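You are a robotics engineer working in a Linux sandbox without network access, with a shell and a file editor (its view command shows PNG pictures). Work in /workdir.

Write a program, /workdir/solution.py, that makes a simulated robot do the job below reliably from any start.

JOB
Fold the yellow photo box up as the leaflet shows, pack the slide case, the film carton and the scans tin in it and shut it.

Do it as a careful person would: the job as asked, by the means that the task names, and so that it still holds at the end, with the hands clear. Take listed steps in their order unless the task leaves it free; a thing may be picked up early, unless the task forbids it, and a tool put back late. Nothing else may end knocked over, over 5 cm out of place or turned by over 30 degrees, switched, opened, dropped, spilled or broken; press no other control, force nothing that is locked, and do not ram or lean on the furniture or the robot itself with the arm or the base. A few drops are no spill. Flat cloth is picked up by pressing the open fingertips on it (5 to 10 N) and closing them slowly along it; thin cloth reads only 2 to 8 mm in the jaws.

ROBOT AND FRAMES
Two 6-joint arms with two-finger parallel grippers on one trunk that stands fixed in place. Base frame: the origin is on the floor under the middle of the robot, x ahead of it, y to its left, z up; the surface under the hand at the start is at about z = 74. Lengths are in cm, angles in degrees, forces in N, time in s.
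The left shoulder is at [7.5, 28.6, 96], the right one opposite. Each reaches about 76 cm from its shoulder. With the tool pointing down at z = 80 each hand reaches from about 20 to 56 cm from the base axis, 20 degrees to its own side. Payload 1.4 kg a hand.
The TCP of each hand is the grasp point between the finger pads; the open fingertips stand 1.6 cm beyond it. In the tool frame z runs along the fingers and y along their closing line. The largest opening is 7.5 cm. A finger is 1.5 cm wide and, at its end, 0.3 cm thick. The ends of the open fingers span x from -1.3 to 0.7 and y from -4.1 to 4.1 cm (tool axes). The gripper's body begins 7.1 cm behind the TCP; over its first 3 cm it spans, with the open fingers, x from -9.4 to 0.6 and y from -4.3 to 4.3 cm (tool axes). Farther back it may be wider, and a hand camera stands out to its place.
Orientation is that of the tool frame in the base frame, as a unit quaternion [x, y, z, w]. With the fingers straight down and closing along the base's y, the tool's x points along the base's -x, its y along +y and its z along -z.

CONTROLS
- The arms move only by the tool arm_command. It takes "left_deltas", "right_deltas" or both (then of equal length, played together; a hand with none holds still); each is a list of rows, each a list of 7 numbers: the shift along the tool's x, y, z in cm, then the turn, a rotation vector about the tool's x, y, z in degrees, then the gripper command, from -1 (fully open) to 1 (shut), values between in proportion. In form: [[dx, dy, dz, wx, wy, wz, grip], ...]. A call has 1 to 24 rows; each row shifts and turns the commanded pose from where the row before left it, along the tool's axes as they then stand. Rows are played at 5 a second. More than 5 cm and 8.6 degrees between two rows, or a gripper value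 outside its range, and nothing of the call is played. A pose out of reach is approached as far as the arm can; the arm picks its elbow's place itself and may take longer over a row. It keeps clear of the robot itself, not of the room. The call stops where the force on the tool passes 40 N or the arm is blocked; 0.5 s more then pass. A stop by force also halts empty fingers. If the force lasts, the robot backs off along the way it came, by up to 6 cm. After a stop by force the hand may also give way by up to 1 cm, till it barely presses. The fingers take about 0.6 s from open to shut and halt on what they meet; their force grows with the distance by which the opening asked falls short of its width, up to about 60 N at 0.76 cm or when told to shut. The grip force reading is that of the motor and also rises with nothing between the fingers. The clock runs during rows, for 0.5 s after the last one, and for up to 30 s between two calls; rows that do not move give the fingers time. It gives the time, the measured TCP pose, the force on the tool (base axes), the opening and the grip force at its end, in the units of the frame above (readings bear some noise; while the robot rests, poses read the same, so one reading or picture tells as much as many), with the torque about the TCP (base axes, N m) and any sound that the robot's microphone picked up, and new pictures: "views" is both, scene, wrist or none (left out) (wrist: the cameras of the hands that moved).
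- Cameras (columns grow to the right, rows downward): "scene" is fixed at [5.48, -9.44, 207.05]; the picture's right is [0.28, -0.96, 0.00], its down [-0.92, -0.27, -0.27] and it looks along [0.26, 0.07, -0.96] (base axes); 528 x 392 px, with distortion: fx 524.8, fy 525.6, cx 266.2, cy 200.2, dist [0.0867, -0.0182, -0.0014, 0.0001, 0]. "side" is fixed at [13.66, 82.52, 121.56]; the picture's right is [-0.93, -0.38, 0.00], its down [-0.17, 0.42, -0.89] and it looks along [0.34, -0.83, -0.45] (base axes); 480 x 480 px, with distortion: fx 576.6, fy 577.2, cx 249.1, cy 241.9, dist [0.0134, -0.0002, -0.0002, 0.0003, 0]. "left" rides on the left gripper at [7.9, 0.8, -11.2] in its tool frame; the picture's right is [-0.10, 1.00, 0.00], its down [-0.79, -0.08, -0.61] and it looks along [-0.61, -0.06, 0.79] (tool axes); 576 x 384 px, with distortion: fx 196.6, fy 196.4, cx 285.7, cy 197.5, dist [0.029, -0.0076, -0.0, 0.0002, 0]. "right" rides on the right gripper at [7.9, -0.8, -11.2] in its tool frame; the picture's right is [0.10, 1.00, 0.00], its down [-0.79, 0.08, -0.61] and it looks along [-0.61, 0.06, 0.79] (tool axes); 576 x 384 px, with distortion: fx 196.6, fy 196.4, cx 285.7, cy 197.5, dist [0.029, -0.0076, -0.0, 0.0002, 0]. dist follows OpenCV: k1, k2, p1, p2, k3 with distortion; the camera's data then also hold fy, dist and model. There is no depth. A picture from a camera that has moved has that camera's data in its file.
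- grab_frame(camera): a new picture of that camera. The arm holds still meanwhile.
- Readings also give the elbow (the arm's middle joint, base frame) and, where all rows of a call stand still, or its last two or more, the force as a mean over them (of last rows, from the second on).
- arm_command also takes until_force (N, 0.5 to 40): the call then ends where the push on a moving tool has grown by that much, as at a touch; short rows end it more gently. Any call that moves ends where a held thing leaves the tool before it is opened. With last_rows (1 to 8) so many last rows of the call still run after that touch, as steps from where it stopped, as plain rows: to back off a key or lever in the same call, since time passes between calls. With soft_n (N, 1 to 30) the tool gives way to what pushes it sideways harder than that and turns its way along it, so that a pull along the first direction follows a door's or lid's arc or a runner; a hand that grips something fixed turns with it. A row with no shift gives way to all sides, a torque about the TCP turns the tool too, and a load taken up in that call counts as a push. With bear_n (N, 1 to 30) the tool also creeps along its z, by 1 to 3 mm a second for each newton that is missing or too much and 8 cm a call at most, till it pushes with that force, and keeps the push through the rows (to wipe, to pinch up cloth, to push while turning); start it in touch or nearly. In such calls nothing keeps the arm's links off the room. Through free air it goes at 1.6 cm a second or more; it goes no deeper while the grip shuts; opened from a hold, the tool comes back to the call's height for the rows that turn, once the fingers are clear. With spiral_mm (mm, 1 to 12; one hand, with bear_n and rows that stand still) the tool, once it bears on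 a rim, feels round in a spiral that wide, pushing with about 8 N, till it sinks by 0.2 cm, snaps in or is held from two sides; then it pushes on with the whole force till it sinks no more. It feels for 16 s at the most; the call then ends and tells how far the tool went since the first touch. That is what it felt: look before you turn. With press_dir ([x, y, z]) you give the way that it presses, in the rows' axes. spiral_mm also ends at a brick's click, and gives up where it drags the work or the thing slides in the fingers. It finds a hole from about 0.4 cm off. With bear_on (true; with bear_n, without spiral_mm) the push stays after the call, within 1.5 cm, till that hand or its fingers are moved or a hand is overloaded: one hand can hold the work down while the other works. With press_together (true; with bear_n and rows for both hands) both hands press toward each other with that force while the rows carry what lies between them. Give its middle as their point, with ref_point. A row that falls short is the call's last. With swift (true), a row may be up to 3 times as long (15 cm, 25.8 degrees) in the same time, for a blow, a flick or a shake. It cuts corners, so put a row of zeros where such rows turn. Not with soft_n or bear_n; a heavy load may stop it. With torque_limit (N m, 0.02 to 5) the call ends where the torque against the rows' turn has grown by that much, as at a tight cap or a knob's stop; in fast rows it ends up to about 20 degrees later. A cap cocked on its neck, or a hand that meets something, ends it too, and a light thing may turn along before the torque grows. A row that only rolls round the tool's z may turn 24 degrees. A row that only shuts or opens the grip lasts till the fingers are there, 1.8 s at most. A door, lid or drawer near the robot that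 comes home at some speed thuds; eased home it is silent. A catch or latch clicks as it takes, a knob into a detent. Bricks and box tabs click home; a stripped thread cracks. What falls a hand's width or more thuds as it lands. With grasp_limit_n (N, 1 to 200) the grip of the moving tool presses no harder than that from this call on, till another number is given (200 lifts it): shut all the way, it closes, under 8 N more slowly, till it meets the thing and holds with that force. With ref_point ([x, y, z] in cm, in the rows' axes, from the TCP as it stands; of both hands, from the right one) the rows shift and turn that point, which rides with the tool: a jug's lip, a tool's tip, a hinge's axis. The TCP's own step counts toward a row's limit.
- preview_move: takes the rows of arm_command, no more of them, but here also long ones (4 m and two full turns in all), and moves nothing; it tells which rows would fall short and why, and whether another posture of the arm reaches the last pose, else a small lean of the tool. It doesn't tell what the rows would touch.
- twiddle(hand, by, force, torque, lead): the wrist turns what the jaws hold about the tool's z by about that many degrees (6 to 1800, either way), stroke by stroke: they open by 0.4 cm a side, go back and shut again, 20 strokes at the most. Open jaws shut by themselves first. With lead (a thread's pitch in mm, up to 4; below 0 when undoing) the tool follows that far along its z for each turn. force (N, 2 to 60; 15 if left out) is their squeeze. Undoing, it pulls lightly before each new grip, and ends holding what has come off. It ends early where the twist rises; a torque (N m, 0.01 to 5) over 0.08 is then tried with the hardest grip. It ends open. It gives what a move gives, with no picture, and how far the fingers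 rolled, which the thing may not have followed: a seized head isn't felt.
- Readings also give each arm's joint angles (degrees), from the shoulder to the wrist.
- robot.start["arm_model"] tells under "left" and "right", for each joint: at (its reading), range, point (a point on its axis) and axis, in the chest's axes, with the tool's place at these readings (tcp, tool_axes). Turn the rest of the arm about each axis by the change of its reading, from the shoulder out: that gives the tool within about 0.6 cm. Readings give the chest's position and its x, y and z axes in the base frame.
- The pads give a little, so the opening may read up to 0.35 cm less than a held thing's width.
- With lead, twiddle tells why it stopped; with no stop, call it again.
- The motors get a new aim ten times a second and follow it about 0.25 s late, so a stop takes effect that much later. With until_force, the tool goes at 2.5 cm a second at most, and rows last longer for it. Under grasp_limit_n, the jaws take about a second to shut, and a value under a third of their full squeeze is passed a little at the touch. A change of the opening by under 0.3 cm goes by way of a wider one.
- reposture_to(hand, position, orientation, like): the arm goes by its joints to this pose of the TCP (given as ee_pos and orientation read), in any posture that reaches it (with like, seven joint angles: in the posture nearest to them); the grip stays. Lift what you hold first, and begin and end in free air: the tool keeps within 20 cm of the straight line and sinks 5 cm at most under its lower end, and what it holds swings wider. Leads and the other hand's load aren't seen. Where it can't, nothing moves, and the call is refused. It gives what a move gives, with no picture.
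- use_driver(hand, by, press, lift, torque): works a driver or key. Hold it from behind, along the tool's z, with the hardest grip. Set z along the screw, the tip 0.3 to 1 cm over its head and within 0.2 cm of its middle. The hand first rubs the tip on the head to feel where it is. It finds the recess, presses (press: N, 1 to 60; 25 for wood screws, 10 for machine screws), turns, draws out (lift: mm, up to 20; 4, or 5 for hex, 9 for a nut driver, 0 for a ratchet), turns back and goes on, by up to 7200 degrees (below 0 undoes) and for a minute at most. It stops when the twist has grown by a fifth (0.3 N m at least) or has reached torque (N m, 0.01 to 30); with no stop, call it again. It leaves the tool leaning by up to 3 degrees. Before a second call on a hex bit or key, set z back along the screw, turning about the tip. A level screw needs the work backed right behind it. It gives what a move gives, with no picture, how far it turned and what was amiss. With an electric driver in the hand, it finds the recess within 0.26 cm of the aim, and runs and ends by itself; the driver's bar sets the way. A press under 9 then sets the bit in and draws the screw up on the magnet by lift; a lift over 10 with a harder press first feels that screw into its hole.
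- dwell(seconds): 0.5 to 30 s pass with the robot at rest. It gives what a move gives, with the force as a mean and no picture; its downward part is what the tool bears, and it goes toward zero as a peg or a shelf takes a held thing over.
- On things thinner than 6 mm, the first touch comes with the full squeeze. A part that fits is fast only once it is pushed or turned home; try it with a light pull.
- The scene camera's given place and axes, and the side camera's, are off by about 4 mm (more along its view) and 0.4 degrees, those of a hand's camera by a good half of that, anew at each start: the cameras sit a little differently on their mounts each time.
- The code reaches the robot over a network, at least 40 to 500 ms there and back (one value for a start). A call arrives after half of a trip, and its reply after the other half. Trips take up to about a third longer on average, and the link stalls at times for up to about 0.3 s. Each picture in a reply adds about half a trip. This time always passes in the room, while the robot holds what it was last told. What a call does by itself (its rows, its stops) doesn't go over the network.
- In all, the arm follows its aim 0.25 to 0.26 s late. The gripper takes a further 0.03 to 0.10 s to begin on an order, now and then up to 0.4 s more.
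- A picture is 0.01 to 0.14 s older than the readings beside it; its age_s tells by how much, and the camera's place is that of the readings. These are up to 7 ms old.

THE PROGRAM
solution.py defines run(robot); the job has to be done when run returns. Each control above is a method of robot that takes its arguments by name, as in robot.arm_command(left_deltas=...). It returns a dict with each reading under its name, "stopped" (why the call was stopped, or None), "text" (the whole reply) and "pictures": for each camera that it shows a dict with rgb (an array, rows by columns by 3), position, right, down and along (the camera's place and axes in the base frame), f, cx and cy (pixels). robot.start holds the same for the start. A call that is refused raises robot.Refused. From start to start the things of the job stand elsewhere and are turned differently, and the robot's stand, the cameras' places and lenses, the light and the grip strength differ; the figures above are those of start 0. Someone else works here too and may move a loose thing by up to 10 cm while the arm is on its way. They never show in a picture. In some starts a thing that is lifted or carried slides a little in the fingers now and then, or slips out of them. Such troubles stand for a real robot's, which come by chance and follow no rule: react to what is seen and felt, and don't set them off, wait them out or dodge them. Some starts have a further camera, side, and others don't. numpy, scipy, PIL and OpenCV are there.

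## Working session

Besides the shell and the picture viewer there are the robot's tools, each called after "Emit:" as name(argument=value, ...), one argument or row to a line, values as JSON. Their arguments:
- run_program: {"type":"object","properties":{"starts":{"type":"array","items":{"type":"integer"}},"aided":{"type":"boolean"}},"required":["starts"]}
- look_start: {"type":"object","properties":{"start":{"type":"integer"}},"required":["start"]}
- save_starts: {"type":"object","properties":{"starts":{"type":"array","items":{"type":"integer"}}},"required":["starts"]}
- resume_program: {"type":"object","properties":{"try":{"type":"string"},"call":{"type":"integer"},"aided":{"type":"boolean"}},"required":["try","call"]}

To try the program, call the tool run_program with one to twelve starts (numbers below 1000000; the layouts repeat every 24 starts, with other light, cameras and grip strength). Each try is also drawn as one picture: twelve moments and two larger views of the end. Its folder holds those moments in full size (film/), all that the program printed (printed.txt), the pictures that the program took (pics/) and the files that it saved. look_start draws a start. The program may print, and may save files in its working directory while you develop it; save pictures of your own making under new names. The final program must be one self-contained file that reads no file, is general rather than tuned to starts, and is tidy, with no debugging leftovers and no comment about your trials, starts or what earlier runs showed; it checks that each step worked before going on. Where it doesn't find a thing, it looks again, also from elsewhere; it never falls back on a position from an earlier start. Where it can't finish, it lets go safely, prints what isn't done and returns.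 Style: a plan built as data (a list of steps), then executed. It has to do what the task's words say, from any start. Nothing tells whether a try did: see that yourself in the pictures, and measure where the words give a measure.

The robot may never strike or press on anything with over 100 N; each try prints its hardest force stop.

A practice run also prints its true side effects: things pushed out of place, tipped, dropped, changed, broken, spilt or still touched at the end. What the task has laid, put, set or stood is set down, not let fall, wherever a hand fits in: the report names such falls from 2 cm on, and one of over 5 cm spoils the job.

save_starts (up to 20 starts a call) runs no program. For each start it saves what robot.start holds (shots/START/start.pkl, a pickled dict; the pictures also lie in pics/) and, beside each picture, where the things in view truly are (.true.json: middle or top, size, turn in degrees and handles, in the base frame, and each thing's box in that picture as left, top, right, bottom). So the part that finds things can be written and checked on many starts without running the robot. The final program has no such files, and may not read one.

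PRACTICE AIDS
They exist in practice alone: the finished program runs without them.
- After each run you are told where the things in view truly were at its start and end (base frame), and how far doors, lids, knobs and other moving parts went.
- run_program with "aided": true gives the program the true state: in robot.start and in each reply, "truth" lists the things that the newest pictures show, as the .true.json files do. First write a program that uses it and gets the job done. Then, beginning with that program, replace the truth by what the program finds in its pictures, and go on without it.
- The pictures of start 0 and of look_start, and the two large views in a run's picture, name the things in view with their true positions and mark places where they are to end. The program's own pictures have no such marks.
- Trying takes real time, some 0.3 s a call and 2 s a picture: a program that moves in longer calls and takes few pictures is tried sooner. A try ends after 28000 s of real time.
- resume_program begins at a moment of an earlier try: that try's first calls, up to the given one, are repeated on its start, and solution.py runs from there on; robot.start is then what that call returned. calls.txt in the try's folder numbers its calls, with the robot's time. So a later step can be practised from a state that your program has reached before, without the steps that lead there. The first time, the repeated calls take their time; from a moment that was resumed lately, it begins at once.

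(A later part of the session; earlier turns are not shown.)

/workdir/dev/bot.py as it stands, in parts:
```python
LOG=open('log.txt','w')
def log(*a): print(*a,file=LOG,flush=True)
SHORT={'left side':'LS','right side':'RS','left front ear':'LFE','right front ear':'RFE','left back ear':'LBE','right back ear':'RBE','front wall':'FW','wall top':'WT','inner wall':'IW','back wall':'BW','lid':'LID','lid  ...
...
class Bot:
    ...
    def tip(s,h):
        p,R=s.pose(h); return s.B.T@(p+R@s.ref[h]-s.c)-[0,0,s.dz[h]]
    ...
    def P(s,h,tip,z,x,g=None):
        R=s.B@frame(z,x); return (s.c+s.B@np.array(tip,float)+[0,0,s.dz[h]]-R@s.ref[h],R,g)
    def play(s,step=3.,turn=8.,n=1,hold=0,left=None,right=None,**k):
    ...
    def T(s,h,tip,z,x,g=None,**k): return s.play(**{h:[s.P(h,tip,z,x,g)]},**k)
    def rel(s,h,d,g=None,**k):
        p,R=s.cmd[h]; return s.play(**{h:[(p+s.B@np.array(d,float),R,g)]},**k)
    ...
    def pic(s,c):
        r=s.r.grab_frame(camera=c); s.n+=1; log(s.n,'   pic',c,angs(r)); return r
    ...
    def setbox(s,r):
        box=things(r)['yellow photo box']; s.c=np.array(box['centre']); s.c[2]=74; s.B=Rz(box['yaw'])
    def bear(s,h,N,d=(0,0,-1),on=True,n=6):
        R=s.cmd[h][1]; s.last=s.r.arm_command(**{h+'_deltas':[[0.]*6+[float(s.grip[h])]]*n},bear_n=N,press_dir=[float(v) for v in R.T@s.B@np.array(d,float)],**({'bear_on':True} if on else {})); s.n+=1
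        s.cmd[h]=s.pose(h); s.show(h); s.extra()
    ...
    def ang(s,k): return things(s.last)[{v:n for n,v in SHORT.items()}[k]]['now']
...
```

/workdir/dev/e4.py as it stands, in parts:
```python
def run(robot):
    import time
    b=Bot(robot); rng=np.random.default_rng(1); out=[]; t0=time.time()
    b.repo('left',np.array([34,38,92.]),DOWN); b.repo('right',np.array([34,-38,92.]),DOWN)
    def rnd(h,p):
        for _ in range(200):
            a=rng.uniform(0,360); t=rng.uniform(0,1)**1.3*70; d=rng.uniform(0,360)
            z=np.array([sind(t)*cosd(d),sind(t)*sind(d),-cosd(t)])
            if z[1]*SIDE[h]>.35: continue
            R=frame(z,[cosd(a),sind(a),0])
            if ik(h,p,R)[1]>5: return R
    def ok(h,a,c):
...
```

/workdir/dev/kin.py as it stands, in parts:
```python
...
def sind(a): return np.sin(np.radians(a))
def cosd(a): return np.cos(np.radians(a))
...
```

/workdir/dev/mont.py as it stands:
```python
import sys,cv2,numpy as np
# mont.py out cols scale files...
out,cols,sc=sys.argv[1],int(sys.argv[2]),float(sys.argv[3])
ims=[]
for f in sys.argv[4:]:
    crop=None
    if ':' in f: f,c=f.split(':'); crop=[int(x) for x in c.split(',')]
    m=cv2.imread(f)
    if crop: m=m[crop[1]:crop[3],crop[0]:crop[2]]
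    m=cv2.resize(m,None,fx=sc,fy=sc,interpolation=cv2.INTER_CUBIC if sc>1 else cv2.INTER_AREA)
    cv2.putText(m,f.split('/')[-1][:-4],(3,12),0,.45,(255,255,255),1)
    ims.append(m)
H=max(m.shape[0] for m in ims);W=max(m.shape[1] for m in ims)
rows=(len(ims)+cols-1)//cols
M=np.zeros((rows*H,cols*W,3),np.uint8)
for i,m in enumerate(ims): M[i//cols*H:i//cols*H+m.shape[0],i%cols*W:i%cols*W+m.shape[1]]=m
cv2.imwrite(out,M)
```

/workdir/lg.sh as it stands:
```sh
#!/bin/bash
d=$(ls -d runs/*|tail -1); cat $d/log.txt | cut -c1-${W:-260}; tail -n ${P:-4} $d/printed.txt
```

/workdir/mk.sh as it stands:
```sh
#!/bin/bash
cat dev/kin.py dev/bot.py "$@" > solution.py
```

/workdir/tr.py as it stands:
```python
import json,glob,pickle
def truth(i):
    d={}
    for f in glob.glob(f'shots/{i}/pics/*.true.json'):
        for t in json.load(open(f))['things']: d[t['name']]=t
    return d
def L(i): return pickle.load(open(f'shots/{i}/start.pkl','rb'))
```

```bash
cd /workdir
python3 - <<'EOF'
from tr import *
import numpy as np
t=truth(9)
for n in t:
    if any(k in n for k in ('flap','inner','inside')) or n=='yellow photo box' or 'photo' not in n: print(json.dumps(t[n]))
for i in range(24):
    t=truth(i); b=t.get('yellow photo box')
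    c=np.array(b['centre'][:2]); a=np.radians(b['yaw']); R=np.array([[np.cos(a),np.sin(a)],[-np.sin(a),np.cos(a)]])
    print(i,b['centre'][:2],b['yaw'],*[(n[:5],t[n]['centre'][:2],(R@(t[n]['centre'][:2]-c)).round().tolist()) for n in ('slide case','film carton','scans tin') if n in t])
EOF
python3 dev/mont.py v/a.png 3 1.0 runs/019_start4/pics/*side.png >/dev/null; ls runs/019_start4/pics
```

```text
{"name": "yellow photo box", "centre": [42.8, 5.9, 74.1], "size": [17.3, 15.3, 0.3], "yaw": -11.0, "tilt": 0, "foot_top_z": [74.0, 74.3], "box": [270, 146, 359, 222]}
{"name": "slide case", "centre": [33.7, -19.0, 75.1], "size": [7.5, 5.5, 2.2], "yaw": -135.0, "tilt": 0, "foot_top_z": [74.0, 76.2], "box": [134, 144, 193, 193]}
{"name": "yellow photo box inside", "top": [42.8, 6.1, 74.3], "size": [14.6, 11.6], "yaw": -11.0}
{"name": "film carton", "centre": [52.1, -31.5, 75.9], "size": [6.0, 3.8, 3.8], "yaw": 178.0, "tilt": 0, "foot_top_z": [74.0, 77.8], "box": [133, 233, 169, 263]}
{"name": "scans tin", "centre": [42.9, -29.9, 74.9], "size": [5.0, 5.0, 1.9], "yaw": 93.0, "tilt": 0, "foot_top_z": [74.0, 75.9], "box": [121, 204, 153, 227]}
{"name": "yellow photo box inner wall", "centre": [39.5, -10.0, 74.1], "handles": [[39.2, -11.8, 74.1]], "moves": "turns", "axis": [-0.98, 0.2, 0.0], "pivot": [40.1, -7.4, 74.1], "now": -0.0, "shut_open": [90.0, 0.0], "box": [206, 147, 244, 219]}
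0 [33.5, 5.9] -9.0 ('slide', [34.4, -20.0], [5.0, -25.0]) ('film ', [58.0, -15.9], [28.0, -18.0]) ('scans', [49.2, -23.4], [20.0, -26.0])
1 [43.2, 7.8] -19.0 ('slide', [55.5, -15.4], [19.0, -18.0]) ('film ', [42.4, -25.9], [10.0, -32.0]) ('scans', [32.9, -29.0], [2.0, -38.0])
2 [39.6, 16.5] 10.0 ('slide', [30.3, -11.8], [-14.0, -26.0]) ('film ', [42.8, -9.3], [-1.0, -26.0]) ('scans', [24.3, -2.4], [-18.0, -16.0])
3 [39.9, -0.2] -16.0 ('slide', [57.2, -26.7], [24.0, -21.0]) ('film ', [66.8, -15.3], [30.0, -7.0]) ('scans', [40.9, -25.2], [8.0, -24.0])
4 [46.4, 6.8] -10.0 ('slide', [43.4, -26.5], [3.0, -33.0]) ('film ', [68.9, -16.6], [26.0, -19.0]) ('scans', [48.6, -15.7], [6.0, -22.0])
5 [41.3, 11.0] -24.0 ('slide', [32.2, -14.4], [2.0, -27.0]) ('film ', [49.3, -25.3], [22.0, -30.0]) ('scans', [39.1, -34.0], [16.0, -42.0])
6 [29.7, -3.8] 17.0 ('slide', [33.5, -27.7], [-3.0, -24.0]) ('film ', [46.9, -24.8], [10.0, -25.0]) ('scans', [21.1, -28.2], [-15.0, -21.0])
7 [45.0, 18.8] -4.0 ('slide', [47.7, -8.0], [5.0, -27.0]) ('film ', [59.3, 0.4], [16.0, -17.0]) ('scans', [34.0, -6.7], [-9.0, -26.0])
8 [46.7, 20.6] 12.0 ('slide', [71.5, -15.4], [17.0, -40.0]) ('film ', [61.6, -9.8], [8.0, -33.0]) ('scans', [39.9, -4.8], [-12.0, -23.0])
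9 [42.8, 5.9] -11.0 ('slide', [33.7, -19.0], [-4.0, -26.0]) ('film ', [52.1, -31.5], [16.0, -35.0]) ('scans', [42.9, -29.9], [7.0, -35.0])
10 [26.6, 8.8] 25.0 ('slide', [45.0, -20.8], [4.0, -35.0]) ('film ', [43.8, -12.1], [7.0, -26.0]) ('scans', [21.9, -15.8], [-15.0, -20.0])
11 [47.8, 16.6] -1.0 ('slide', [68.3, -18.2], [21.0, -34.0]) ('film ', [34.5, -28.1], [-13.0, -45.0]) ('scans', [49.2, -24.0], [2.0, -41.0])
12 [41.0, 11.7] -12.0 ('slide', [27.7, -18.0], [-7.0, -32.0]) ('film ', [46.0, -22.9], [12.0, -33.0]) ('scans', [53.9, -10.2], [17.0, -19.0])
13 [35.6, 13.9] 22.0 ('slide', [28.4, -26.3], [-22.0, -35.0]) ('film ', [29.6, -11.9], [-15.0, -22.0]) ('scans', [43.5, -14.7], [-3.0, -29.0])
14 [35.3, 20.9] 19.0 ('slide', [37.1, -9.5], [-8.0, -29.0]) ('film ', [28.4, -6.2], [-15.0, -23.0]) ('scans', [29.6, -21.6], [-19.0, -38.0])
15 [47.6, 1.8] 12.0 ('slide', [53.4, -30.3], [-1.0, -33.0]) ('film ', [63.5, -15.6], [12.0, -20.0]) ('scans', [39.5, -24.8], [-13.0, -24.0])
16 [39.2, 21.5] 17.0 ('slide', [53.7, -16.6], [3.0, -41.0]) ('film ', [54.4, -0.7], [8.0, -26.0]) ('scans', [35.3, -4.1], [-11.0, -23.0])
17 [32.7, 4.5] -7.0 ('slide', [33.1, -20.9], [3.0, -25.0]) ('film ', [45.0, -25.2], [16.0, -28.0]) ('scans', [29.0, -31.4], [1.0, -36.0])
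18 [40.5, 17.7] 36.0 ('slide', [43.7, -16.5], [-18.0, -30.0]) ('film ', [56.8, 0.4], [3.0, -24.0]) ('scans', [54.5, -15.1], [-8.0, -35.0])
19 [31.5, 26.5] -20.0 ('slide', [45.9, -14.9], [28.0, -34.0]) ('film ', [29.2, -4.6], [8.0, -30.0]) ('scans', [54.0, -3.5], [31.0, -20.0])
20 [27.5, 11.8] 0.0 ('slide', [32.0, -23.7], [4.0, -36.0]) ('film ', [47.7, 2.4], [20.0, -9.0]) ('scans', [51.7, -17.2], [24.0, -29.0])
21 [35.6, 9.2] 19.0 ('slide', [28.1, -32.3], [-21.0, -37.0]) ('film ', [49.0, -25.3], [1.0, -37.0]) ('scans', [33.6, -20.2], [-11.0, -27.0])
22 [26.2, 20.7] 33.0 ('slide', [50.1, 24.0], [22.0, -10.0]) ('film ', [57.9, -2.0], [14.0, -36.0]) ('scans', [35.5, -7.1], [-7.0, -28.0])
23 [32.5, -0.8] 14.0 ('slide', [56.9, -18.8], [19.0, -23.0]) ('film ', [47.0, -29.1], [7.0, -31.0]) ('scans', [26.2, -26.0], [-12.0, -23.0])
086_scene.json
086_scene.png
092_side.json
092_side.png
095_side.json
095_side.png
099_side.json
099_side.png
103_side.json
103_side.png
105_side.json
105_side.png
109_side.json
109_side.png
111_side.json
111_side.png
115_side.json
115_side.png
117_side.json
117_side.png
120_side.json
120_side.png
```

```bash
cd /workdir && cat dev/e3.py; head -9 runs/014_start4/calls.txt; python3 - <<'EOF'
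from tr import *
t=truth(9)
for n in t:
    if 'handles' in t[n]: print(n,t[n]['centre'],t[n]['handles'],t[n]['pivot'],t[n]['axis'],[k for k in t[n] if k not in('name','centre','handles','pivot','axis','now','shut_open','box','moves')])
EOF
python3 dev/mont.py v/a.png 2 3 runs/014_start4/pics/*_left.png:190,170,400,340; ls runs/014_start4/pics
```

```text
def run(robot):
    b=Bot(robot); b.setbox(robot.start); T=b.T
    zr=[0,.6,-1]; xr=[-1,-.3,0]
    b.repo('left',*b.P('left',[-14,10,16],[0,0,-1],[0,1,0])[:2])
    b.repo('right',*b.P('right',[0,-20,12],zr,xr)[:2])
    T('right',[5,0,2],zr,xr,g=1)
    T('right',[5,0,.2],zr,xr,step=.7)
    b.bear('right',22)
    for name,th,g,x,ref in (('pad3',3,-1,[0,1,0],[0,-3.75,1.6]),('pad15',15,-1,[0,1,0],[0,-3.75,1.6])):
        log('==',name); b.setbox(b.pic('scene')); zl=[sind(th),-.15,-cosd(th)]; b.ref['left']=np.array(ref); b.dz['left']=0
        T('left',[-14.3,0,3],zl,x,g=g,hold=2)
        T('left',[-14.3,0,-1],zl,x,until_force=4,step=.3)
        b.dz['left']=b.tip('left')[2]
        T('left',[-12.7,0,0.1],zl,x,step=.3)
        b.pic('left')
        T('left',[-12.3,0,1.5],zl,x,step=1.5)
        b.pic('left')
        T('left',[-17,0,2],zl,x)
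    log('== slide'); T('left',[-20,4,8],[0,0,-1],x)
    b.rel('right',[0,0,0],n=2); b.rel('right',[0,0,2]); b.bear('right',8,on=False); b.rel('right',[-5,0,0],step=1); b.setbox(b.pic('scene')); b.bear('right',15)
    if b.c[0]>44: return
    th=22; zl=[sind(th),-.15,-cosd(th)]
    T('left',[-15.5,0,1],zl,x); T('left',[-15.2,0,-1.5],zl,x); T('left',[-13.1,0,-1.5],zl,x,step=.5); b.pic('side')
    for xx,z in ((-12.9,-.5),(-12.7,.5),(-12.3,1.5),(-11.5,2.5)): T('left',[xx,0,z],zl,x,step=.5)
    b.pic('side'); b.pic('left')
    T('left',[-17,0,2.5],zl,x); b.dwell(5); b.pic('side')
1 1.7 s reposture_to
2 3.0 s reposture_to
3 5.5 s arm_command
4 7.1 s arm_command
5 9.2 s arm_command
6 9.6 s grab_frame
7 12.5 s arm_command
8 16.1 s arm_command
9 18.2 s arm_command
yellow photo box left front ear [29.6, -1.9, 74.1] [[30.2, -4.3, 74.1]] [30.2, 1.0, 74.1] [-0.98, 0.2, 0.0] []
yellow photo box left back ear [33.7, 18.2, 74.1] [[35.2, 20.2, 74.1]] [33.1, 15.4, 74.1] [0.98, -0.2, 0.0] []
yellow photo box inner wall [39.5, -10.0, 74.1] [[39.2, -11.8, 74.1]] [40.1, -7.4, 74.1] [-0.98, 0.2, 0.0] []
yellow photo box right front ear [51.8, -6.4, 74.1] [[50.9, -8.5, 74.1]] [52.5, -3.5, 74.1] [-0.98, 0.2, 0.0] []
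yellow photo box left lid wing [36.8, 28.0, 74.1] [[35.4, 29.6, 74.1]] [38.7, 27.3, 74.1] [0.2, 0.98, 0.0] []
000_left.json
000_left.png
000_right.json
000_right.png
000_scene.json
000_scene.png
000_side.json
000_side.png
007_scene.json
007_scene.png
012_left.json
012_left.png
014_left.json
014_left.png
017_scene.json
017_scene.png
022_left.json
022_left.png
024_left.json
024_left.png
033_scene.json
033_scene.png[ WARN:0@0.008] global loadsave.cpp:275 findDecoder imread_('runs/014_start4/pics/*_left.png'): can't open/read file: check file path/integrity
Traceback (most recent call last):
  File "/workdir/dev/mont.py", line 9, in <module>
    if crop: m=m[crop[1]:crop[3],crop[0]:crop[2]]
               ~^^^^^^^^^^^^^^^^^^^^^^^^^^^^^^^^^
TypeError: 'NoneType' object is not subscriptable
```

```bash
cd /workdir && cat > dev/e7.py <<'EOF'
def run(robot):
    b=Bot(robot); T=b.T; x=[0,1,0]; Y=5.5
    b.ref['left']=np.array([0,-3.75,1.6])
    for th,push in ((0,1.5),(0,3.5),(-8,2.5),(15,3),(28,2.5)):
        log('==',th,push); b.setbox(b.pic('scene')); zl=[sind(th),0,-cosd(th)]; b.dz['left']=0
        T('left',[-14.9,Y,2],zl,x,g=-1,hold=2)
        T('left',[-14.9,Y,-1],zl,x,until_force=4,step=.3)
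        b.dz['left']=b.tip('left')[2]
        T('left',[-14,Y,.1],zl,x,step=.3)
        T('left',[-14+push,Y,.1+push*sind(th)*.8],zl,x,step=.3); z0=b.B.T@(b.cmd['left'][0]+b.cmd['left'][1]@b.ref['left']-b.c)
        b.pic('left')
        for i in range(6): b.rel('left',[0,0,.25],step=.13)
        T('left',[-16,Y,2.5],zl,x)
        if b.ang('LS')>1: 
            T('left',[-13,Y,3.5],zl,x); T('left',[-13,Y,-1],zl,x,until_force=8,step=.5); T('left',[-14,Y,3],zl,x)
EOF
./mk.sh dev/e7.py
```

```text
(no output)
```

Emit:
resume_program(
  try="014_start4",
  call=5,
  aided=true,
)

```text
start 4: the program ran to its end; ended at 106 s after 65 calls; force stops 0; side effects: lab box is still touched; picture: runs/020_start4/film.png
truly, at the start (base frame, cm): yellow photo box middle [46.4, 6.8, 74.1], turned -10.0 degrees; slide case middle [43.4, -26.5, 75.1], turned -178.0 degrees; yellow photo box inside top [46.4, 7.0, 74.3], turned -10.0 degrees; film carton middle [68.9, -16.6, 75.9], turned 145.0 degrees; scans tin middle [48.6, -15.7, 74.9], turned 83.0 degrees; yellow photo box left side middle [35.3, 8.9, 74.1], turned to -0.0 degrees (shut 90.0, open 0.0); yellow photo box left front ear middle [33.4, -1.2, 74.1], turned to -0.0 degrees (shut 90.0, open 0.0); yellow photo box left back ear middle [37.1, 18.9, 74.1], turned to 0.0 degrees (shut 90.0, open 0.0); yellow photo box front wall middle [44.5, -3.3, 74.1], turned to -0.0 degrees (shut 90.0, open 0.0); yellow photo box inner wall middle [43.5, -9.2, 74.1], turned to -0.0 degrees (shut 90.0, open 0.0); yellow photo box wall top middle [44.0, -6.3, 74.1], turned to -0.0 degrees (shut 90.0, open 0.0); yellow photo box back wall middle [48.3, 17.0, 74.1], turned to -0.0 degrees (shut 90.0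, open 0.0); yellow photo box left lid wing middle [40.0, 28.8, 74.1], turned to 0.0 degrees (shut 90.0, open 0.0); yellow photo box right front ear middle [55.7, -5.3, 74.1], turned to -0.0 degrees (shut 90.0, open 0.0); yellow photo box right side middle [57.5, 4.8, 74.1], turned to -0.0 degrees (shut 90.0, open 0.0); yellow photo box lid middle [50.0, 26.6, 74.1], turned to 0.0 degrees (shut 90.0, open 0.0)
truly, at the end (base frame, cm): yellow photo box middle [46.6, 8.1, 74.1], turned -10.0 degrees; slide case middle [43.4, -26.5, 75.1], turned -178.0 degrees; yellow photo box inside top [46.6, 8.3, 74.3], turned -10.0 degrees; film carton middle [68.9, -16.6, 75.9], turned 145.0 degrees; scans tin middle [48.6, -15.7, 74.9], turned 83.0 degrees; yellow photo box right side middle [57.7, 6.1, 74.2], turned to 0.1 degrees (shut 90.0, open 0.0); yellow photo box left back ear middle [37.2, 20.2, 74.2], turned to 0.1 degrees (shut 90.0, open 0.0); yellow photo box left side middle [35.4, 10.1, 74.1], turned to 0.0 degrees (shut 90.0, open 0.0); yellow photo box front wall middle [44.7, -2.1, 74.2], turned to 0.0 degrees (shut 90.0, open 0.0); yellow photo box right front ear middle [55.9, -4.0, 74.2], turned to 0.0 degrees (shut 90.0, open 0.0); yellow photo box wall top middle [44.2, -5.0, 74.2], turned to -0.0 degrees (shut 90.0, open 0.0); yellow photo box back wall middle [48.4, 18.3, 74.1], turned to 0.0 degrees (shut 90.0, open 0.0); yellow photo box right back ear middle [59.5, 16.2, 74.2], turned to 0.1 degrees (shut 90.0, open 0.0); yellow photo box inner wall middle [43.7, -7.9, 74.2], turned to -0.0 degrees (shut 90.0, open 0.0); yellow photo box left lid wing middle [40.1, 30.0, 74.2], turned to -0.0 degrees (shut 90.0, open 0.0); yellow photo box left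 front ear middle [33.6, 0.0, 74.2], turned to -0.0 degrees (shut 90.0, open 0.0)
truly, parts that move: yellow photo box left side turns from 90 (shut) to 0 (open) degrees: -0 at the start, -0 to -0 on the way, 0 at the end; yellow photo box left front ear turns from 90 (shut) to 0 (open) degrees: -0 at the start, -0 to -0 on the way, -0 at the end; yellow photo box left back ear turns from 90 (shut) to 0 (open) degrees: 0 at the start, 0 to 0.1 on the way, 0.1 at the end; yellow photo box front wall turns from 90 (shut) to 0 (open) degrees: -0 at the start, -0 to -0 on the way, 0 at the end; yellow photo box inner wall turns from 90 (shut) to 0 (open) degrees: -0 at the start, -0 to -0 on the way, -0 at the end; yellow photo box wall top turns from 90 (shut) to 0 (open) degrees: -0 at the start, -0 to -0 on the way, -0 at the end; yellow photo box back wall turns from 90 (shut) to 0 (open) degrees: -0 at the start, -0 to 0.1 on the way, 0 at the end; yellow photo box left lid wing turns from 90 (shut) to 0 (open) degrees: 0 at the start, 0 to 0 on the way, -0 at the end
```

```bash
cd /workdir; ./lg.sh | sed 's/ o \[[^]]*\] \[[^]]*\]//; s/g 7.5 //'
```

```text
== 0 1.5
1    pic scene  B46.5,7.3,74.1,-10
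2 l [-14.93 5.59 2.06] e [-0.03 0.09 0.06] 0.7 F [-1.8 0.9 0.4]   B46.5,7.4,74.1,-10
3 l [-14.81 5.57 0.34] e [0.09 0.07 -0.00] 0.5 F [-1.8 -0.0 0.3] STOP  B46.5,7.5,74.1,-10
4 l [-13.70 5.48 0.11] e [0.30 -0.02 0.01] 0.8 F [-1.7 1.6 0.2]   B46.5,7.6,74.1,-10
5 l [-12.18 5.47 0.09] e [0.32 -0.03 -0.01] 0.8 F [-3.4 1.1 1.3]   B46.5,7.6,74.1,-10
6    pic left  B46.5,7.6,74.1,-10
7 l [-12.28 5.44 0.24] e [0.22 -0.06 -0.11] 0.5 F [-0.4 0.9 -0.6]   B46.5,7.6,74.1,-10
8 l [-12.40 5.51 0.32] e [0.10 0.01 -0.28] 0.4 F [0.3 -1.2 -2.1]   B46.5,7.6,74.1,-10
9 l [-12.42 5.49 0.60] e [0.08 -0.01 -0.25] 0.4 F [-0.1 0.7 -2.5]   B46.5,7.6,74.1,-10
10 l [-12.44 5.48 0.84] e [0.06 -0.02 -0.26] 0.4 F [0.6 -0.3 -1.1]   B46.5,7.6,74.1,-10
11 l [-12.39 5.47 1.07] e [0.11 -0.03 -0.28] 0.3 F [0.2 -1.3 -2.0]   B46.5,7.7,74.1,-10
12 l [-12.42 5.53 1.37] e [0.08 0.03 -0.23] 0.3 F [-0.3 0.4 -1.6]   B46.5,7.7,74.1,-10
13 l [-16.02 5.70 2.51] e [-0.02 0.20 0.01] 1.1 F [3.0 -1.6 -0.7]   B46.5,7.7,74.1,-10
== 0 3.5
14    pic scene  B46.5,7.7,74.1,-10
15 l [-15.00 5.65 2.15] e [-0.10 0.15 0.15] 0.4 F [-2.1 0.7 0.6]   B46.5,7.7,74.1,-10
16 l [-14.83 5.54 0.33] e [0.07 0.04 -0.00] 0.4 F [-0.9 -0.2 3.3] STOP  B46.5,7.7,74.1,-10
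17 l [-13.69 5.51 0.06] e [0.31 0.01 -0.04] 0.9 F [-2.5 1.0 1.5]   B46.5,7.7,74.1,-10
18 l [-10.25 5.47 0.20] e [0.25 -0.03 0.10] 0.9 F [-2.2 0.6 0.9]   B46.5,7.8,74.1,-10
19    pic left  B46.5,7.8,74.1,-10
20 l [-10.26 5.49 0.31] e [0.24 -0.01 -0.04] 0.8 F [-2.6 0.7 0.8]   B46.5,7.8,74.1,-10
21 l [-10.39 5.54 0.40] e [0.11 0.04 -0.20] 0.6 F [-1.5 -0.1 -0.5]   B46.5,7.8,74.1,-10
22 l [-10.41 5.56 0.53] e [0.09 0.06 -0.32] 0.5 F [-0.1 -0.4 -2.6]   B46.5,7.8,74.1,-10
23 l [-10.41 5.56 0.79] e [0.09 0.06 -0.31] 0.4 F [-0.7 -1.7 -2.1]   B46.5,7.8,74.1,-10
24 l [-10.43 5.58 1.10] e [0.07 0.08 -0.25] 0.5 F [-0.9 -0.1 -1.6]   B46.5,7.8,74.1,-10
25 l [-10.40 5.54 1.35] e [0.10 0.04 -0.25] 0.4 F [2.0 -1.4 -1.9]   B46.5,7.8,74.1,-10
26 l [-16.24 5.88 2.35] e [-0.24 0.38 -0.15] 1.6 F [0.6 -1.9 -1.3]   B46.5,7.8,74.1,-10
== -8 2.5
27    pic scene  B46.5,7.8,74.1,-10
28 l [-14.71 5.70 2.01] e [0.19 0.20 0.01] 1.2 F [-1.4 0.6 0.7]   B46.5,7.8,74.1,-10
29 l [-14.96 5.74 1.39] e [-0.06 0.24 -0.01] 0.9 F [-1.2 0.2 0.6] STOP  B46.5,7.8,74.1,-10
30 l [-13.67 5.53 0.14] e [0.33 0.03 0.04] 1.1 F [-3.1 0.8 1.0]   B46.5,7.8,74.1,-10
31 l [-11.24 5.47 -0.10] e [0.26 -0.03 0.08] 0.7 F [-3.7 0.4 1.0]   B46.5,7.9,74.1,-10
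32    pic left  B46.5,7.9,74.1,-10
33 l [-11.24 5.44 -0.04] e [0.26 -0.06 -0.11] 0.7 F [-0.6 -0.4 -1.1]   B46.5,7.9,74.1,-10
34 l [-11.31 5.46 0.04] e [0.19 -0.04 -0.28] 0.6 F [1.1 -0.9 -1.8]   B46.5,7.9,74.1,-10
35 l [-11.42 5.44 0.19] e [0.08 -0.06 -0.38] 0.5 F [0.4 -0.3 -2.0]   B46.5,7.9,74.1,-10
36 l [-11.39 5.48 0.47] e [0.11 -0.02 -0.35] 0.5 F [-0.4 0.0 -1.8]   B46.5,7.9,74.1,-10
37 l [-11.39 5.56 0.84] e [0.11 0.06 -0.24] 0.5 F [1.9 -1.1 -1.4]   B46.5,7.9,74.1,-10
38 l [-11.39 5.47 1.03] e [0.11 -0.03 -0.29] 0.5 F [2.3 -1.2 -2.4]   B46.5,7.9,74.1,-10
39 l [-15.97 5.75 2.20] e [0.03 0.25 -0.30] 1.2 F [1.9 -1.5 -1.3]   B46.5,7.9,74.1,-10
== 15 3
40    pic scene  B46.5,7.9,74.1,-10
41 l [-15.03 5.40 1.74] e [-0.13 -0.10 -0.26] 1.1 F [1.8 -0.2 -1.2]   B46.5,7.9,74.1,-10
42 l [-14.84 5.51 0.14] e [0.06 0.01 -0.00] 0.8 F [-2.0 1.5 0.3] STOP  B46.5,7.9,74.1,-10
43 l [-14.14 5.36 -0.01] e [-0.14 -0.14 -0.11] 0.3 F [-1.4 0.5 1.1]   B46.5,7.9,74.1,-10
44 l [-10.75 5.36 0.66] e [0.25 -0.14 -0.06] 1.0 F [-3.5 1.2 1.2]   B46.5,8.0,74.1,-10
45    pic left  B46.5,8.0,74.1,-10
46 l [-10.83 5.35 0.73] e [0.17 -0.15 -0.24] 0.7 F [-1.2 1.1 -0.2]   B46.5,8.0,74.1,-10
47 l [-10.86 5.35 0.89] e [0.14 -0.15 -0.33] 0.4 F [-0.1 0.1 -2.5]   B46.5,8.0,74.1,-10
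48 l [-10.88 5.40 1.11] e [0.12 -0.10 -0.36] 0.4 F [-0.2 -0.1 -1.2]   B46.5,8.0,74.1,-10
49 l [-10.81 5.42 1.44] e [0.19 -0.08 -0.28] 0.7 F [0.6 -0.8 -3.0]   B46.5,8.0,74.1,-10
50 l [-10.86 5.43 1.73] e [0.14 -0.07 -0.24] 0.6 F [1.7 -1.4 -0.6]   B46.5,8.0,74.1,-10
51 l [-10.90 5.42 1.96] e [0.10 -0.08 -0.26] 0.6 F [1.2 -0.8 0.0]   B46.5,8.0,74.1,-10
52 l [-16.37 5.63 2.16] e [-0.37 0.13 -0.34] 1.5 F [1.8 -0.3 -0.2]   B46.5,8.0,74.1,-10
== 28 2.5
53    pic scene  B46.5,8.0,74.1,-10
54 l [-15.11 5.47 1.71] e [-0.21 -0.03 -0.29] 1.2 F [1.6 -0.5 -1.7]   B46.5,8.0,74.1,-10
55 l [-15.06 5.63 0.17] e [-0.16 0.13 0.01] 1.0 F [-4.0 -0.8 5.4] STOP  B46.5,8.0,74.1,-10
56 l [-15.00 5.71 -0.02] e [-1.00 0.21 -0.12] 1.9 F [-8.7 -3.1 16.1]   B46.5,8.0,74.1,-10
57 l [-11.40 5.24 1.10] e [0.10 -0.26 0.06] 1.1 F [-2.0 0.6 0.8]   B46.5,8.1,74.1,-10
58    pic left  B46.5,8.1,74.1,-10
59 l [-11.42 5.34 1.14] e [0.08 -0.16 -0.15] 0.8 F [-1.0 -0.5 -0.5]   B46.5,8.1,74.1,-10
60 l [-11.38 5.30 1.40] e [0.12 -0.20 -0.14] 0.8 F [1.8 -0.5 -2.2]   B46.5,8.1,74.1,-10
61 l [-11.43 5.30 1.65] e [0.07 -0.20 -0.14] 0.7 F [-0.2 -0.2 -1.7]   B46.5,8.1,74.1,-10
62 l [-11.37 5.24 1.88] e [0.13 -0.26 -0.16] 0.7 F [-0.1 0.4 -1.8]   B46.5,8.1,74.1,-10
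63 l [-11.42 5.31 2.14] e [0.08 -0.19 -0.15] 0.7 F [0.4 0.1 -2.2]   B46.6,8.1,74.1,-10
64 l [-11.37 5.27 2.34] e [0.13 -0.23 -0.20] 0.7 F [-0.1 -0.0 -1.8]   B46.6,8.1,74.1,-10
65 l [-16.05 5.54 2.49] e [-0.05 0.04 -0.01] 1.7 F [1.3 0.3 -0.6]   B46.6,8.1,74.1,-10
```

```bash
cd /workdir && ls -l --time-style=full-iso runs/020_start4 runs/020_start4/pics | cut -c30-100 | head -50; python3 - <<'EOF'
s=open('dev/bot.py').read()
s=s.replace("def log(*a): print(*a,file=LOG,flush=True)","import time\nT0=time.time()\ndef log(*a): print(*a,file=LOG,flush=True)")
open('dev/bot.py','w').write(s)
EOF
cat > dev/e7.py <<'EOF'
def run(robot):
    b=Bot(robot); T=b.T; x=[0,1,0]; Y=5.5
    b.ref['left']=np.array([0,-3.75,1.6])
    for th,push in ((0,2),(15,2),(-10,2)):
        log('==',th,push,time.time()-T0); b.setbox(b.pic('scene')); zl=[sind(th),0,-cosd(th)]; b.dz['left']=0
        T('left',[-14.9,Y,1.5],zl,x,g=-1)
        T('left',[-14.9,Y,-.7],zl,x,step=.4)
        z=b.tip('left')[2]
        T('left',[-14.9,Y,z-.1],zl,x,step=.4)
        T('left',[-13.5,Y,z-.1],zl,x,step=.3)
        T('left',[-14+push,Y,z-.1],zl,x,step=.3)
        b.pic('left')
        for i in range(6): b.rel('left',[0,0,.25],step=.13)
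        T('left',[-16,Y,2.5],zl,x)
        if b.ang('LS')>1: 
            T('left',[-13,Y,3.5],zl,x); T('left',[-13,Y,-.2],zl,x,step=.5); T('left',[-14,Y,3],zl,x)
    log(time.time()-T0)
EOF
./mk.sh dev/e7.py
```

```text
522 1970-01-01 00:00:00.000000000 +0000 calls.txt
096 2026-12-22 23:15:10.328434016 +0000 film
419 1970-01-01 00:00:00.000000000 +0000 film.png
328 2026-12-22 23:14:38.889946603 +0000 log.txt
096 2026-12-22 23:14:21.487311613 +0000 pics
  0 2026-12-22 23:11:23.570205990 +0000 printed.txt
362 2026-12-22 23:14:38.889946603 +0000 rec.pkl
607 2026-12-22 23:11:22.983286470 +0000 solution.py



74 1970-01-01 00:00:00.000000000 +0000 007_scene.json
94 1970-01-01 00:00:00.000000000 +0000 007_scene.png
74 1970-01-01 00:00:00.000000000 +0000 013_left.json
71 1970-01-01 00:00:00.000000000 +0000 013_left.png
74 1970-01-01 00:00:00.000000000 +0000 023_scene.json
01 1970-01-01 00:00:00.000000000 +0000 023_scene.png
73 1970-01-01 00:00:00.000000000 +0000 029_left.json
39 1970-01-01 00:00:00.000000000 +0000 029_left.png
74 1970-01-01 00:00:00.000000000 +0000 039_scene.json
63 1970-01-01 00:00:00.000000000 +0000 039_scene.png
74 1970-01-01 00:00:00.000000000 +0000 045_left.json
29 1970-01-01 00:00:00.000000000 +0000 045_left.png
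74 1970-01-01 00:00:00.000000000 +0000 055_scene.json
05 1970-01-01 00:00:00.000000000 +0000 055_scene.png
73 1970-01-01 00:00:00.000000000 +0000 061_left.json
06 1970-01-01 00:00:00.000000000 +0000 061_left.png
74 1970-01-01 00:00:00.000000000 +0000 071_scene.json
17 1970-01-01 00:00:00.000000000 +0000 071_scene.png
72 1970-01-01 00:00:00.000000000 +0000 077_left.json
01 1970-01-01 00:00:00.000000000 +0000 077_left.png
```

Emit:
resume_program(
  try="014_start4",
  call=5,
  aided=true,
)

```text
start 4: the program ran to its end; ended at 74 s after 45 calls; force stops 0; side effects: lab box is still touched; picture: runs/021_start4/film.png
truly, at the start (base frame, cm): yellow photo box middle [46.4, 6.8, 74.1], turned -10.0 degrees; slide case middle [43.4, -26.5, 75.1], turned -178.0 degrees; yellow photo box inside top [46.4, 7.0, 74.3], turned -10.0 degrees; film carton middle [68.9, -16.6, 75.9], turned 145.0 degrees; scans tin middle [48.6, -15.7, 74.9], turned 83.0 degrees; yellow photo box left side middle [35.3, 8.9, 74.1], turned to -0.0 degrees (shut 90.0, open 0.0); yellow photo box left front ear middle [33.4, -1.2, 74.1], turned to -0.0 degrees (shut 90.0, open 0.0); yellow photo box left back ear middle [37.1, 18.9, 74.1], turned to 0.0 degrees (shut 90.0, open 0.0); yellow photo box front wall middle [44.5, -3.3, 74.1], turned to -0.0 degrees (shut 90.0, open 0.0); yellow photo box inner wall middle [43.5, -9.2, 74.1], turned to -0.0 degrees (shut 90.0, open 0.0); yellow photo box wall top middle [44.0, -6.3, 74.1], turned to -0.0 degrees (shut 90.0, open 0.0); yellow photo box back wall middle [48.3, 17.0, 74.1], turned to -0.0 degrees (shut 90.0, open 0.0); yellow photo box left lid wing middle [40.0, 28.8, 74.1], turned to 0.0 degrees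 (shut 90.0, open 0.0); yellow photo box right front ear middle [55.7, -5.3, 74.1], turned to -0.0 degrees (shut 90.0, open 0.0); yellow photo box right side middle [57.5, 4.8, 74.1], turned to -0.0 degrees (shut 90.0, open 0.0); yellow photo box lid middle [50.0, 26.6, 74.1], turned to 0.0 degrees (shut 90.0, open 0.0)
truly, at the end (base frame, cm): yellow photo box middle [46.6, 7.9, 74.1], turned -10.0 degrees; slide case middle [43.4, -26.5, 75.1], turned -178.0 degrees; yellow photo box inside top [46.7, 8.1, 74.3], turned -10.0 degrees; film carton middle [68.9, -16.6, 75.9], turned 145.0 degrees; scans tin middle [48.6, -15.7, 74.9], turned 83.0 degrees; yellow photo box left back ear middle [37.4, 20.1, 74.2], turned to 0.1 degrees (shut 90.0, open 0.0); yellow photo box left side middle [35.5, 10.0, 74.2], turned to 0.1 degrees (shut 90.0, open 0.0); yellow photo box right side middle [57.8, 5.9, 74.2], turned to 0.2 degrees (shut 90.0, open 0.0); yellow photo box front wall middle [44.8, -2.2, 74.1], turned to 0.0 degrees (shut 90.0, open 0.0); yellow photo box right front ear middle [55.9, -4.2, 74.2], turned to 0.0 degrees (shut 90.0, open 0.0); yellow photo box wall top middle [44.2, -5.2, 74.2], turned to -0.0 degrees (shut 90.0, open 0.0); yellow photo box back wall middle [48.5, 18.1, 74.2], turned to 0.1 degrees (shut 90.0, open 0.0); yellow photo box right back ear middle [59.6, 16.0, 74.2], turned to 0.1 degrees (shut 90.0, open 0.0); yellow photo box inner wall middle [43.7, -8.1, 74.2], turned to -0.0 degrees (shut 90.0, open 0.0); yellow photo box left lid wing middle [40.3, 29.9, 74.2], turned to -0.0 degrees (shut 90.0, open 0.0); yellow photo box left front ear middle [33.7, -0.1, 74.2], turned to 0.0 degrees (shut 90.0, open 0.0)
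truly, parts that move: yellow photo box left side turns from 90 (shut) to 0 (open) degrees: -0 at the start, -0.1 to 3.2 on the way, 0.1 at the end; yellow photo box left front ear turns from 90 (shut) to 0 (open) degrees: -0 at the start, -0 to -0 on the way, 0 at the end; yellow photo box left back ear turns from 90 (shut) to 0 (open) degrees: 0 at the start, 0 to 0.1 on the way, 0.1 at the end; yellow photo box front wall turns from 90 (shut) to 0 (open) degrees: -0 at the start, -0 to -0 on the way, 0 at the end; yellow photo box inner wall turns from 90 (shut) to 0 (open) degrees: -0 at the start, -0 to -0 on the way, -0 at the end; yellow photo box wall top turns from 90 (shut) to 0 (open) degrees: -0 at the start, -0 to -0 on the way, -0 at the end; yellow photo box back wall turns from 90 (shut) to 0 (open) degrees: -0 at the start, -0 to 0.1 on the way, 0.1 at the end; yellow photo box left lid wing turns from 90 (shut) to 0 (open) degrees: 0 at the start, 0 to 0 on the way, -0 at the end
```

```bash
cd /workdir; ./lg.sh | sed 's/ o \[[^]]*\] \[[^]]*\]//; s/g 7.5 //'
```

```text
== 0 2 12.704229593276978
1    pic scene  B46.5,7.3,74.1,-10
2 l [-15.14 5.77 1.75] e [-0.24 0.27 0.25] 1.1 F [-1.6 2.2 1.4]   B46.5,7.5,74.1,-10
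3 l [-14.76 5.69 0.07] e [0.14 0.19 0.77] 1.0 F [-6.7 -2.1 19.8] g 7.46   B46.5,7.5,74.1,-10
4 l [-14.70 5.65 0.25] e [0.20 0.15 0.27] 0.8 F [-3.2 -1.7 8.6] g 7.48   B46.5,7.5,74.1,-10
5 l [-14.59 5.64 0.57] e [-1.09 0.14 0.60] 2.4 F [-7.3 -1.1 8.3] g 7.46   B46.5,7.5,74.1,-10
6 l [-14.47 5.66 0.92] e [-2.47 0.16 0.95] 5.4 F [-9.7 -3.2 13.6] g 7.41   B46.5,7.5,74.1,-10
7    pic left  B46.5,7.5,74.1,-10
8 l [-14.45 5.66 0.97] e [-2.45 0.16 0.74] 5.3 F [-6.3 -3.6 10.5] g 7.41   B46.5,7.5,74.1,-10
9 l [-14.42 5.65 1.02] e [-2.42 0.15 0.55] 5.2 F [-5.3 -2.0 6.6] g 7.43   B46.6,7.5,74.1,-10
10 l [-12.28 5.32 0.68] e [-0.28 -0.18 -0.05] 0.6 F [-1.1 -0.7 -1.2]   B46.6,7.6,74.1,-10
11 l [-12.09 5.30 0.82] e [-0.09 -0.20 -0.15] 0.2 F [1.1 -0.8 -2.1]   B46.6,7.6,74.1,-10
12 l [-11.93 5.25 1.08] e [0.07 -0.25 -0.15] 0.3 F [1.1 -1.2 -1.8]   B46.6,7.6,74.1,-10
13 l [-11.97 5.31 1.30] e [0.03 -0.19 -0.18] 0.3 F [0.3 0.2 -1.3]   B46.6,7.6,74.1,-10
14 l [-16.19 5.67 2.50] e [-0.19 0.17 0.00] 1.3 F [0.8 -0.6 -1.2]   B46.6,7.6,74.1,-10
== 15 2 53.4548454284668
15    pic scene  B46.6,7.6,74.1,-10
16 l [-15.69 5.73 1.43] e [-0.79 0.23 -0.07] 2.9 F [2.2 0.2 -1.4]   B46.6,7.6,74.1,-10
17 l [-14.92 5.69 -0.05] e [-0.02 0.19 0.65] 1.0 F [-5.2 -3.8 25.1] g 7.48   B46.6,7.6,74.1,-10
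18 l [-14.86 5.64 0.08] e [0.04 0.14 0.23] 0.9 F [0.3 -3.4 7.8]   B46.6,7.6,74.1,-10
19 l [-14.79 5.71 0.05] e [-1.29 0.21 0.20] 2.8 F [-6.3 -1.3 10.9]   B46.6,7.7,74.1,-10
20 l [-14.69 5.72 0.04] e [-2.69 0.22 0.19] 6.0 F [-8.7 -2.9 11.9]   B46.6,7.7,74.1,-10
21    pic left  B46.6,7.7,74.1,-10
22 l [-14.68 5.70 0.07] e [-2.68 0.20 -0.03] 6.0 F [-7.6 -3.1 8.7]   B46.6,7.7,74.1,-10
23 l [-13.61 5.65 0.21] e [-1.61 0.15 -0.14] 3.8 F [-3.4 -1.4 -1.5]   B46.6,7.7,74.1,-10
24 l [-13.57 5.65 0.25] e [-1.57 0.15 -0.35] 3.7 F [-2.9 0.4 -3.2]  LS=0.5 B46.6,7.7,74.1,-10
25 l [-13.57 5.67 0.50] e [-1.57 0.17 -0.35] 3.7 F [-0.5 -1.0 -3.4]  LS=3.2 B46.6,7.8,74.1,-10
26 l [-12.32 5.46 0.94] e [-0.32 -0.04 -0.16] 0.9 F [-0.0 -0.5 -1.2]  LS=1.1 B46.6,7.8,74.1,-10
27 l [-12.12 5.38 1.18] e [-0.12 -0.12 -0.17] 0.7 F [0.9 -0.6 -1.9]  LS=1.1 B46.6,7.8,74.1,-10
28 l [-16.03 5.47 2.36] e [-0.03 -0.03 -0.14] 1.3 F [1.8 -1.0 -0.6]  LS=1.1 B46.6,7.8,74.1,-10
29 l [-12.55 5.15 3.62] e [0.45 -0.35 0.12] 1.3 F [-2.5 0.9 0.5]  LS=1.1 B46.6,7.8,74.1,-10
30 l [-13.04 5.56 0.29] e [-0.04 0.06 0.49] 0.5 F [-2.8 -0.4 13.7]   B46.6,7.8,74.1,-10
31 l [-13.31 5.32 3.01] e [0.69 -0.18 0.01] 1.4 F [1.8 -0.5 -1.8]   B46.6,7.8,74.1,-10
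== -10 2 95.69265294075012
32    pic scene  B46.6,7.8,74.1,-10
33 l [-14.32 5.49 1.48] e [0.58 -0.01 -0.02] 1.7 F [-3.4 1.3 0.6]   B46.6,7.8,74.1,-10
34 l [-14.91 5.74 0.89] e [-0.01 0.24 1.59] 1.8 F [-2.7 -4.8 29.7] g 7.43   B46.6,7.9,74.1,-10
35 l [-14.47 5.59 1.40] e [0.43 0.09 0.60] 1.3 F [-0.2 -4.1 14.3] g 7.48   B46.6,7.9,74.1,-10
36 l [-14.28 5.57 1.78] e [-0.78 0.07 0.99] 2.1 F [-5.3 -3.3 11.8] g 7.46   B46.6,7.9,74.1,-10
37 l [-14.09 5.52 2.15] e [-2.09 0.02 1.35] 4.9 F [-7.7 -2.8 13.0] g 7.41   B46.6,7.9,74.1,-10
38    pic left  B46.6,7.9,74.1,-10
39 l [-14.07 5.51 2.19] e [-2.07 0.01 1.15] 5.0 F [-6.7 -2.0 10.1] g 7.43   B46.6,7.9,74.1,-10
40 l [-14.01 5.52 2.26] e [-2.01 0.02 0.96] 4.9 F [-5.4 -0.7 6.4] g 7.46   B46.6,7.9,74.1,-10
41 l [-13.94 5.57 2.28] e [-1.94 0.07 0.74] 4.8 F [-3.3 -2.9 4.4] g 7.46   B46.6,7.9,74.1,-10
42 l [-13.49 5.60 2.25] e [-1.49 0.10 0.46] 3.8 F [-1.7 -1.0 0.8] g 7.48   B46.6,7.9,74.1,-10
43 l [-12.17 5.39 1.93] e [-0.17 -0.11 -0.12] 0.6 F [1.7 -0.7 -0.1]   B46.6,7.9,74.1,-10
44 l [-11.98 5.35 2.13] e [0.02 -0.15 -0.16] 0.3 F [0.5 -0.2 -2.0]   B46.6,7.9,74.1,-10
45 l [-16.03 5.66 2.43] e [-0.03 0.16 -0.07] 1.4 F [1.8 -1.3 -1.9]   B46.6,7.9,74.1,-10
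128.7677035331726
```

```bash
cd /workdir
cat > dev/e7.py <<'EOF'
def run(robot):
    b=Bot(robot); T=b.T; P=b.P; x=[0,1,0]; Y=5.5
    b.ref['left']=np.array([0,-3.75,1.6]); b.bear('right',30)
    for th,push in ((18,3),(20,4.5),(30,3.5),(14,4)):
        log('==',th,push,time.time()-T0); b.setbox(b.pic('scene')); zl=[sind(th),0,-cosd(th)]; b.dz['left']=0
        T('left',[-14.5,Y,1.5],zl,x,g=-1)
        T('left',[-14.5,Y,-.5],zl,x,step=.5)
        z=b.tip('left')[2]+.15; up=push*np.tan(np.radians(th-push))
        T('left',[-14+push,Y,z+up-.6],zl,x,step=.7)
        T('left',[-14+push,Y,z+up-.3],zl,x,step=.15)
        b.play(left=[P('left',[-14+push+dx,Y,z+up+dz],zl,x) for dx,dz in ((0,-.1),(0,.2),(0,.9),(.2,1.9),(.5,2.9))],step=1.5)
        b.pic('left')
        T('left',[-16,Y,2.5],zl,x)
        if b.ang('LS')>6: break
        if b.ang('LS')>1: 
            T('left',[-13,Y,3.5],zl,x); T('left',[-13,Y,-.2],zl,x,step=.5); T('left',[-14,Y,3],zl,x)
    log(time.time()-T0)
EOF
./mk.sh dev/e7.py
```

```text
(no output)
```

Emit:
resume_program(
  try="014_start4",
  call=5,
  aided=true,
)

```text
start 4: the program ran to its end; ended at 63 s after 36 calls; force stops 2, the hardest at 43 N; side effects: lab box is still touched; picture: runs/022_start4/film.png
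truly, at the start (base frame, cm): yellow photo box middle [46.4, 6.8, 74.1], turned -10.0 degrees; slide case middle [43.4, -26.5, 75.1], turned -178.0 degrees; yellow photo box inside top [46.4, 7.0, 74.3], turned -10.0 degrees; film carton middle [68.9, -16.6, 75.9], turned 145.0 degrees; scans tin middle [48.6, -15.7, 74.9], turned 83.0 degrees; yellow photo box left side middle [35.3, 8.9, 74.1], turned to -0.0 degrees (shut 90.0, open 0.0); yellow photo box left front ear middle [33.4, -1.2, 74.1], turned to -0.0 degrees (shut 90.0, open 0.0); yellow photo box left back ear middle [37.1, 18.9, 74.1], turned to 0.0 degrees (shut 90.0, open 0.0); yellow photo box front wall middle [44.5, -3.3, 74.1], turned to -0.0 degrees (shut 90.0, open 0.0); yellow photo box inner wall middle [43.5, -9.2, 74.1], turned to -0.0 degrees (shut 90.0, open 0.0); yellow photo box wall top middle [44.0, -6.3, 74.1], turned to -0.0 degrees (shut 90.0, open 0.0); yellow photo box back wall middle [48.3, 17.0, 74.1], turned to -0.0 degrees (shut 90.0, open 0.0); yellow photo box left lid wing middle [40.0, 28.8, 74.1], turned to 0.0 degrees (shut 90.0, open 0.0); yellow photo box right front ear middle [55.7, -5.3, 74.1], turned to -0.0 degrees (shut 90.0, open 0.0); yellow photo box right side middle [57.5, 4.8, 74.1], turned to -0.0 degrees (shut 90.0, open 0.0); yellow photo box lid middle [50.0, 26.6, 74.1], turned to 0.0 degrees (shut 90.0, open 0.0)
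truly, at the end (base frame, cm): yellow photo box middle [50.4, 7.4, 74.1], turned -18.0 degrees; slide case middle [43.4, -26.5, 75.1], turned -178.0 degrees; yellow photo box inside top [50.5, 7.5, 74.3], turned -18.0 degrees; film carton middle [68.9, -16.6, 75.9], turned 145.0 degrees; scans tin middle [48.6, -15.7, 74.9], turned 83.0 degrees; yellow photo box left back ear middle [42.8, 20.6, 74.2], turned to 0.1 degrees (shut 90.0, open 0.0); yellow photo box left side middle [39.6, 10.8, 74.2], turned to 1.3 degrees (shut 90.0, open 0.0); yellow photo box front wall middle [47.2, -2.5, 74.1], turned to -0.0 degrees (shut 90.0, open 0.0); yellow photo box right side middle [61.2, 3.9, 74.2], turned to 0.3 degrees (shut 90.0, open 0.0); yellow photo box back wall middle [53.6, 17.2, 74.1], turned to 0.0 degrees (shut 90.0, open 0.0); yellow photo box wall top middle [46.3, -5.3, 74.2], turned to 0.0 degrees (shut 90.0, open 0.0); yellow photo box right front ear middle [58.0, -5.9, 74.2], turned to 0.1 degrees (shut 90.0, open 0.0); yellow photo box right back ear middle [64.3, 13.6, 74.2], turned to 0.2 degrees (shut 90.0, open 0.0); yellow photo box inner wall middle [45.4, -8.1, 74.2], turned to 0.0 degrees (shut 90.0, open 0.0); yellow photo box left lid wing middle [47.0, 30.0, 74.2], turned to 0.0 degrees (shut 90.0, open 0.0); yellow photo box left front ear middle [36.5, 1.1, 74.2], turned to 0.1 degrees (shut 90.0, open 0.0)
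truly, parts that move: yellow photo box left side turns from 90 (shut) to 0 (open) degrees: -0 at the start, -0 to 2.7 on the way, 1.3 at the end; yellow photo box left front ear turns from 90 (shut) to 0 (open) degrees: -0 at the start, -0 to 0.1 on the way, 0.1 at the end; yellow photo box left back ear turns from 90 (shut) to 0 (open) degrees: 0 at the start, 0 to 0.1 on the way, 0.1 at the end; yellow photo box front wall turns from 90 (shut) to 0 (open) degrees: -0 at the start, -0 to 0.1 on the way, -0 at the end; yellow photo box inner wall turns from 90 (shut) to 0 (open) degrees: -0 at the start, -0 to -0 on the way, 0 at the end; yellow photo box wall top turns from 90 (shut) to 0 (open) degrees: -0 at the start, -0 to -0 on the way, 0 at the end; yellow photo box back wall turns from 90 (shut) to 0 (open) degrees: -0 at the start, -0 to -0 on the way, 0 at the end; yellow photo box left lid wing turns from 90 (shut) to 0 (open) degrees: 0 at the start, 0 to 0 on the way, 0 at the end
```

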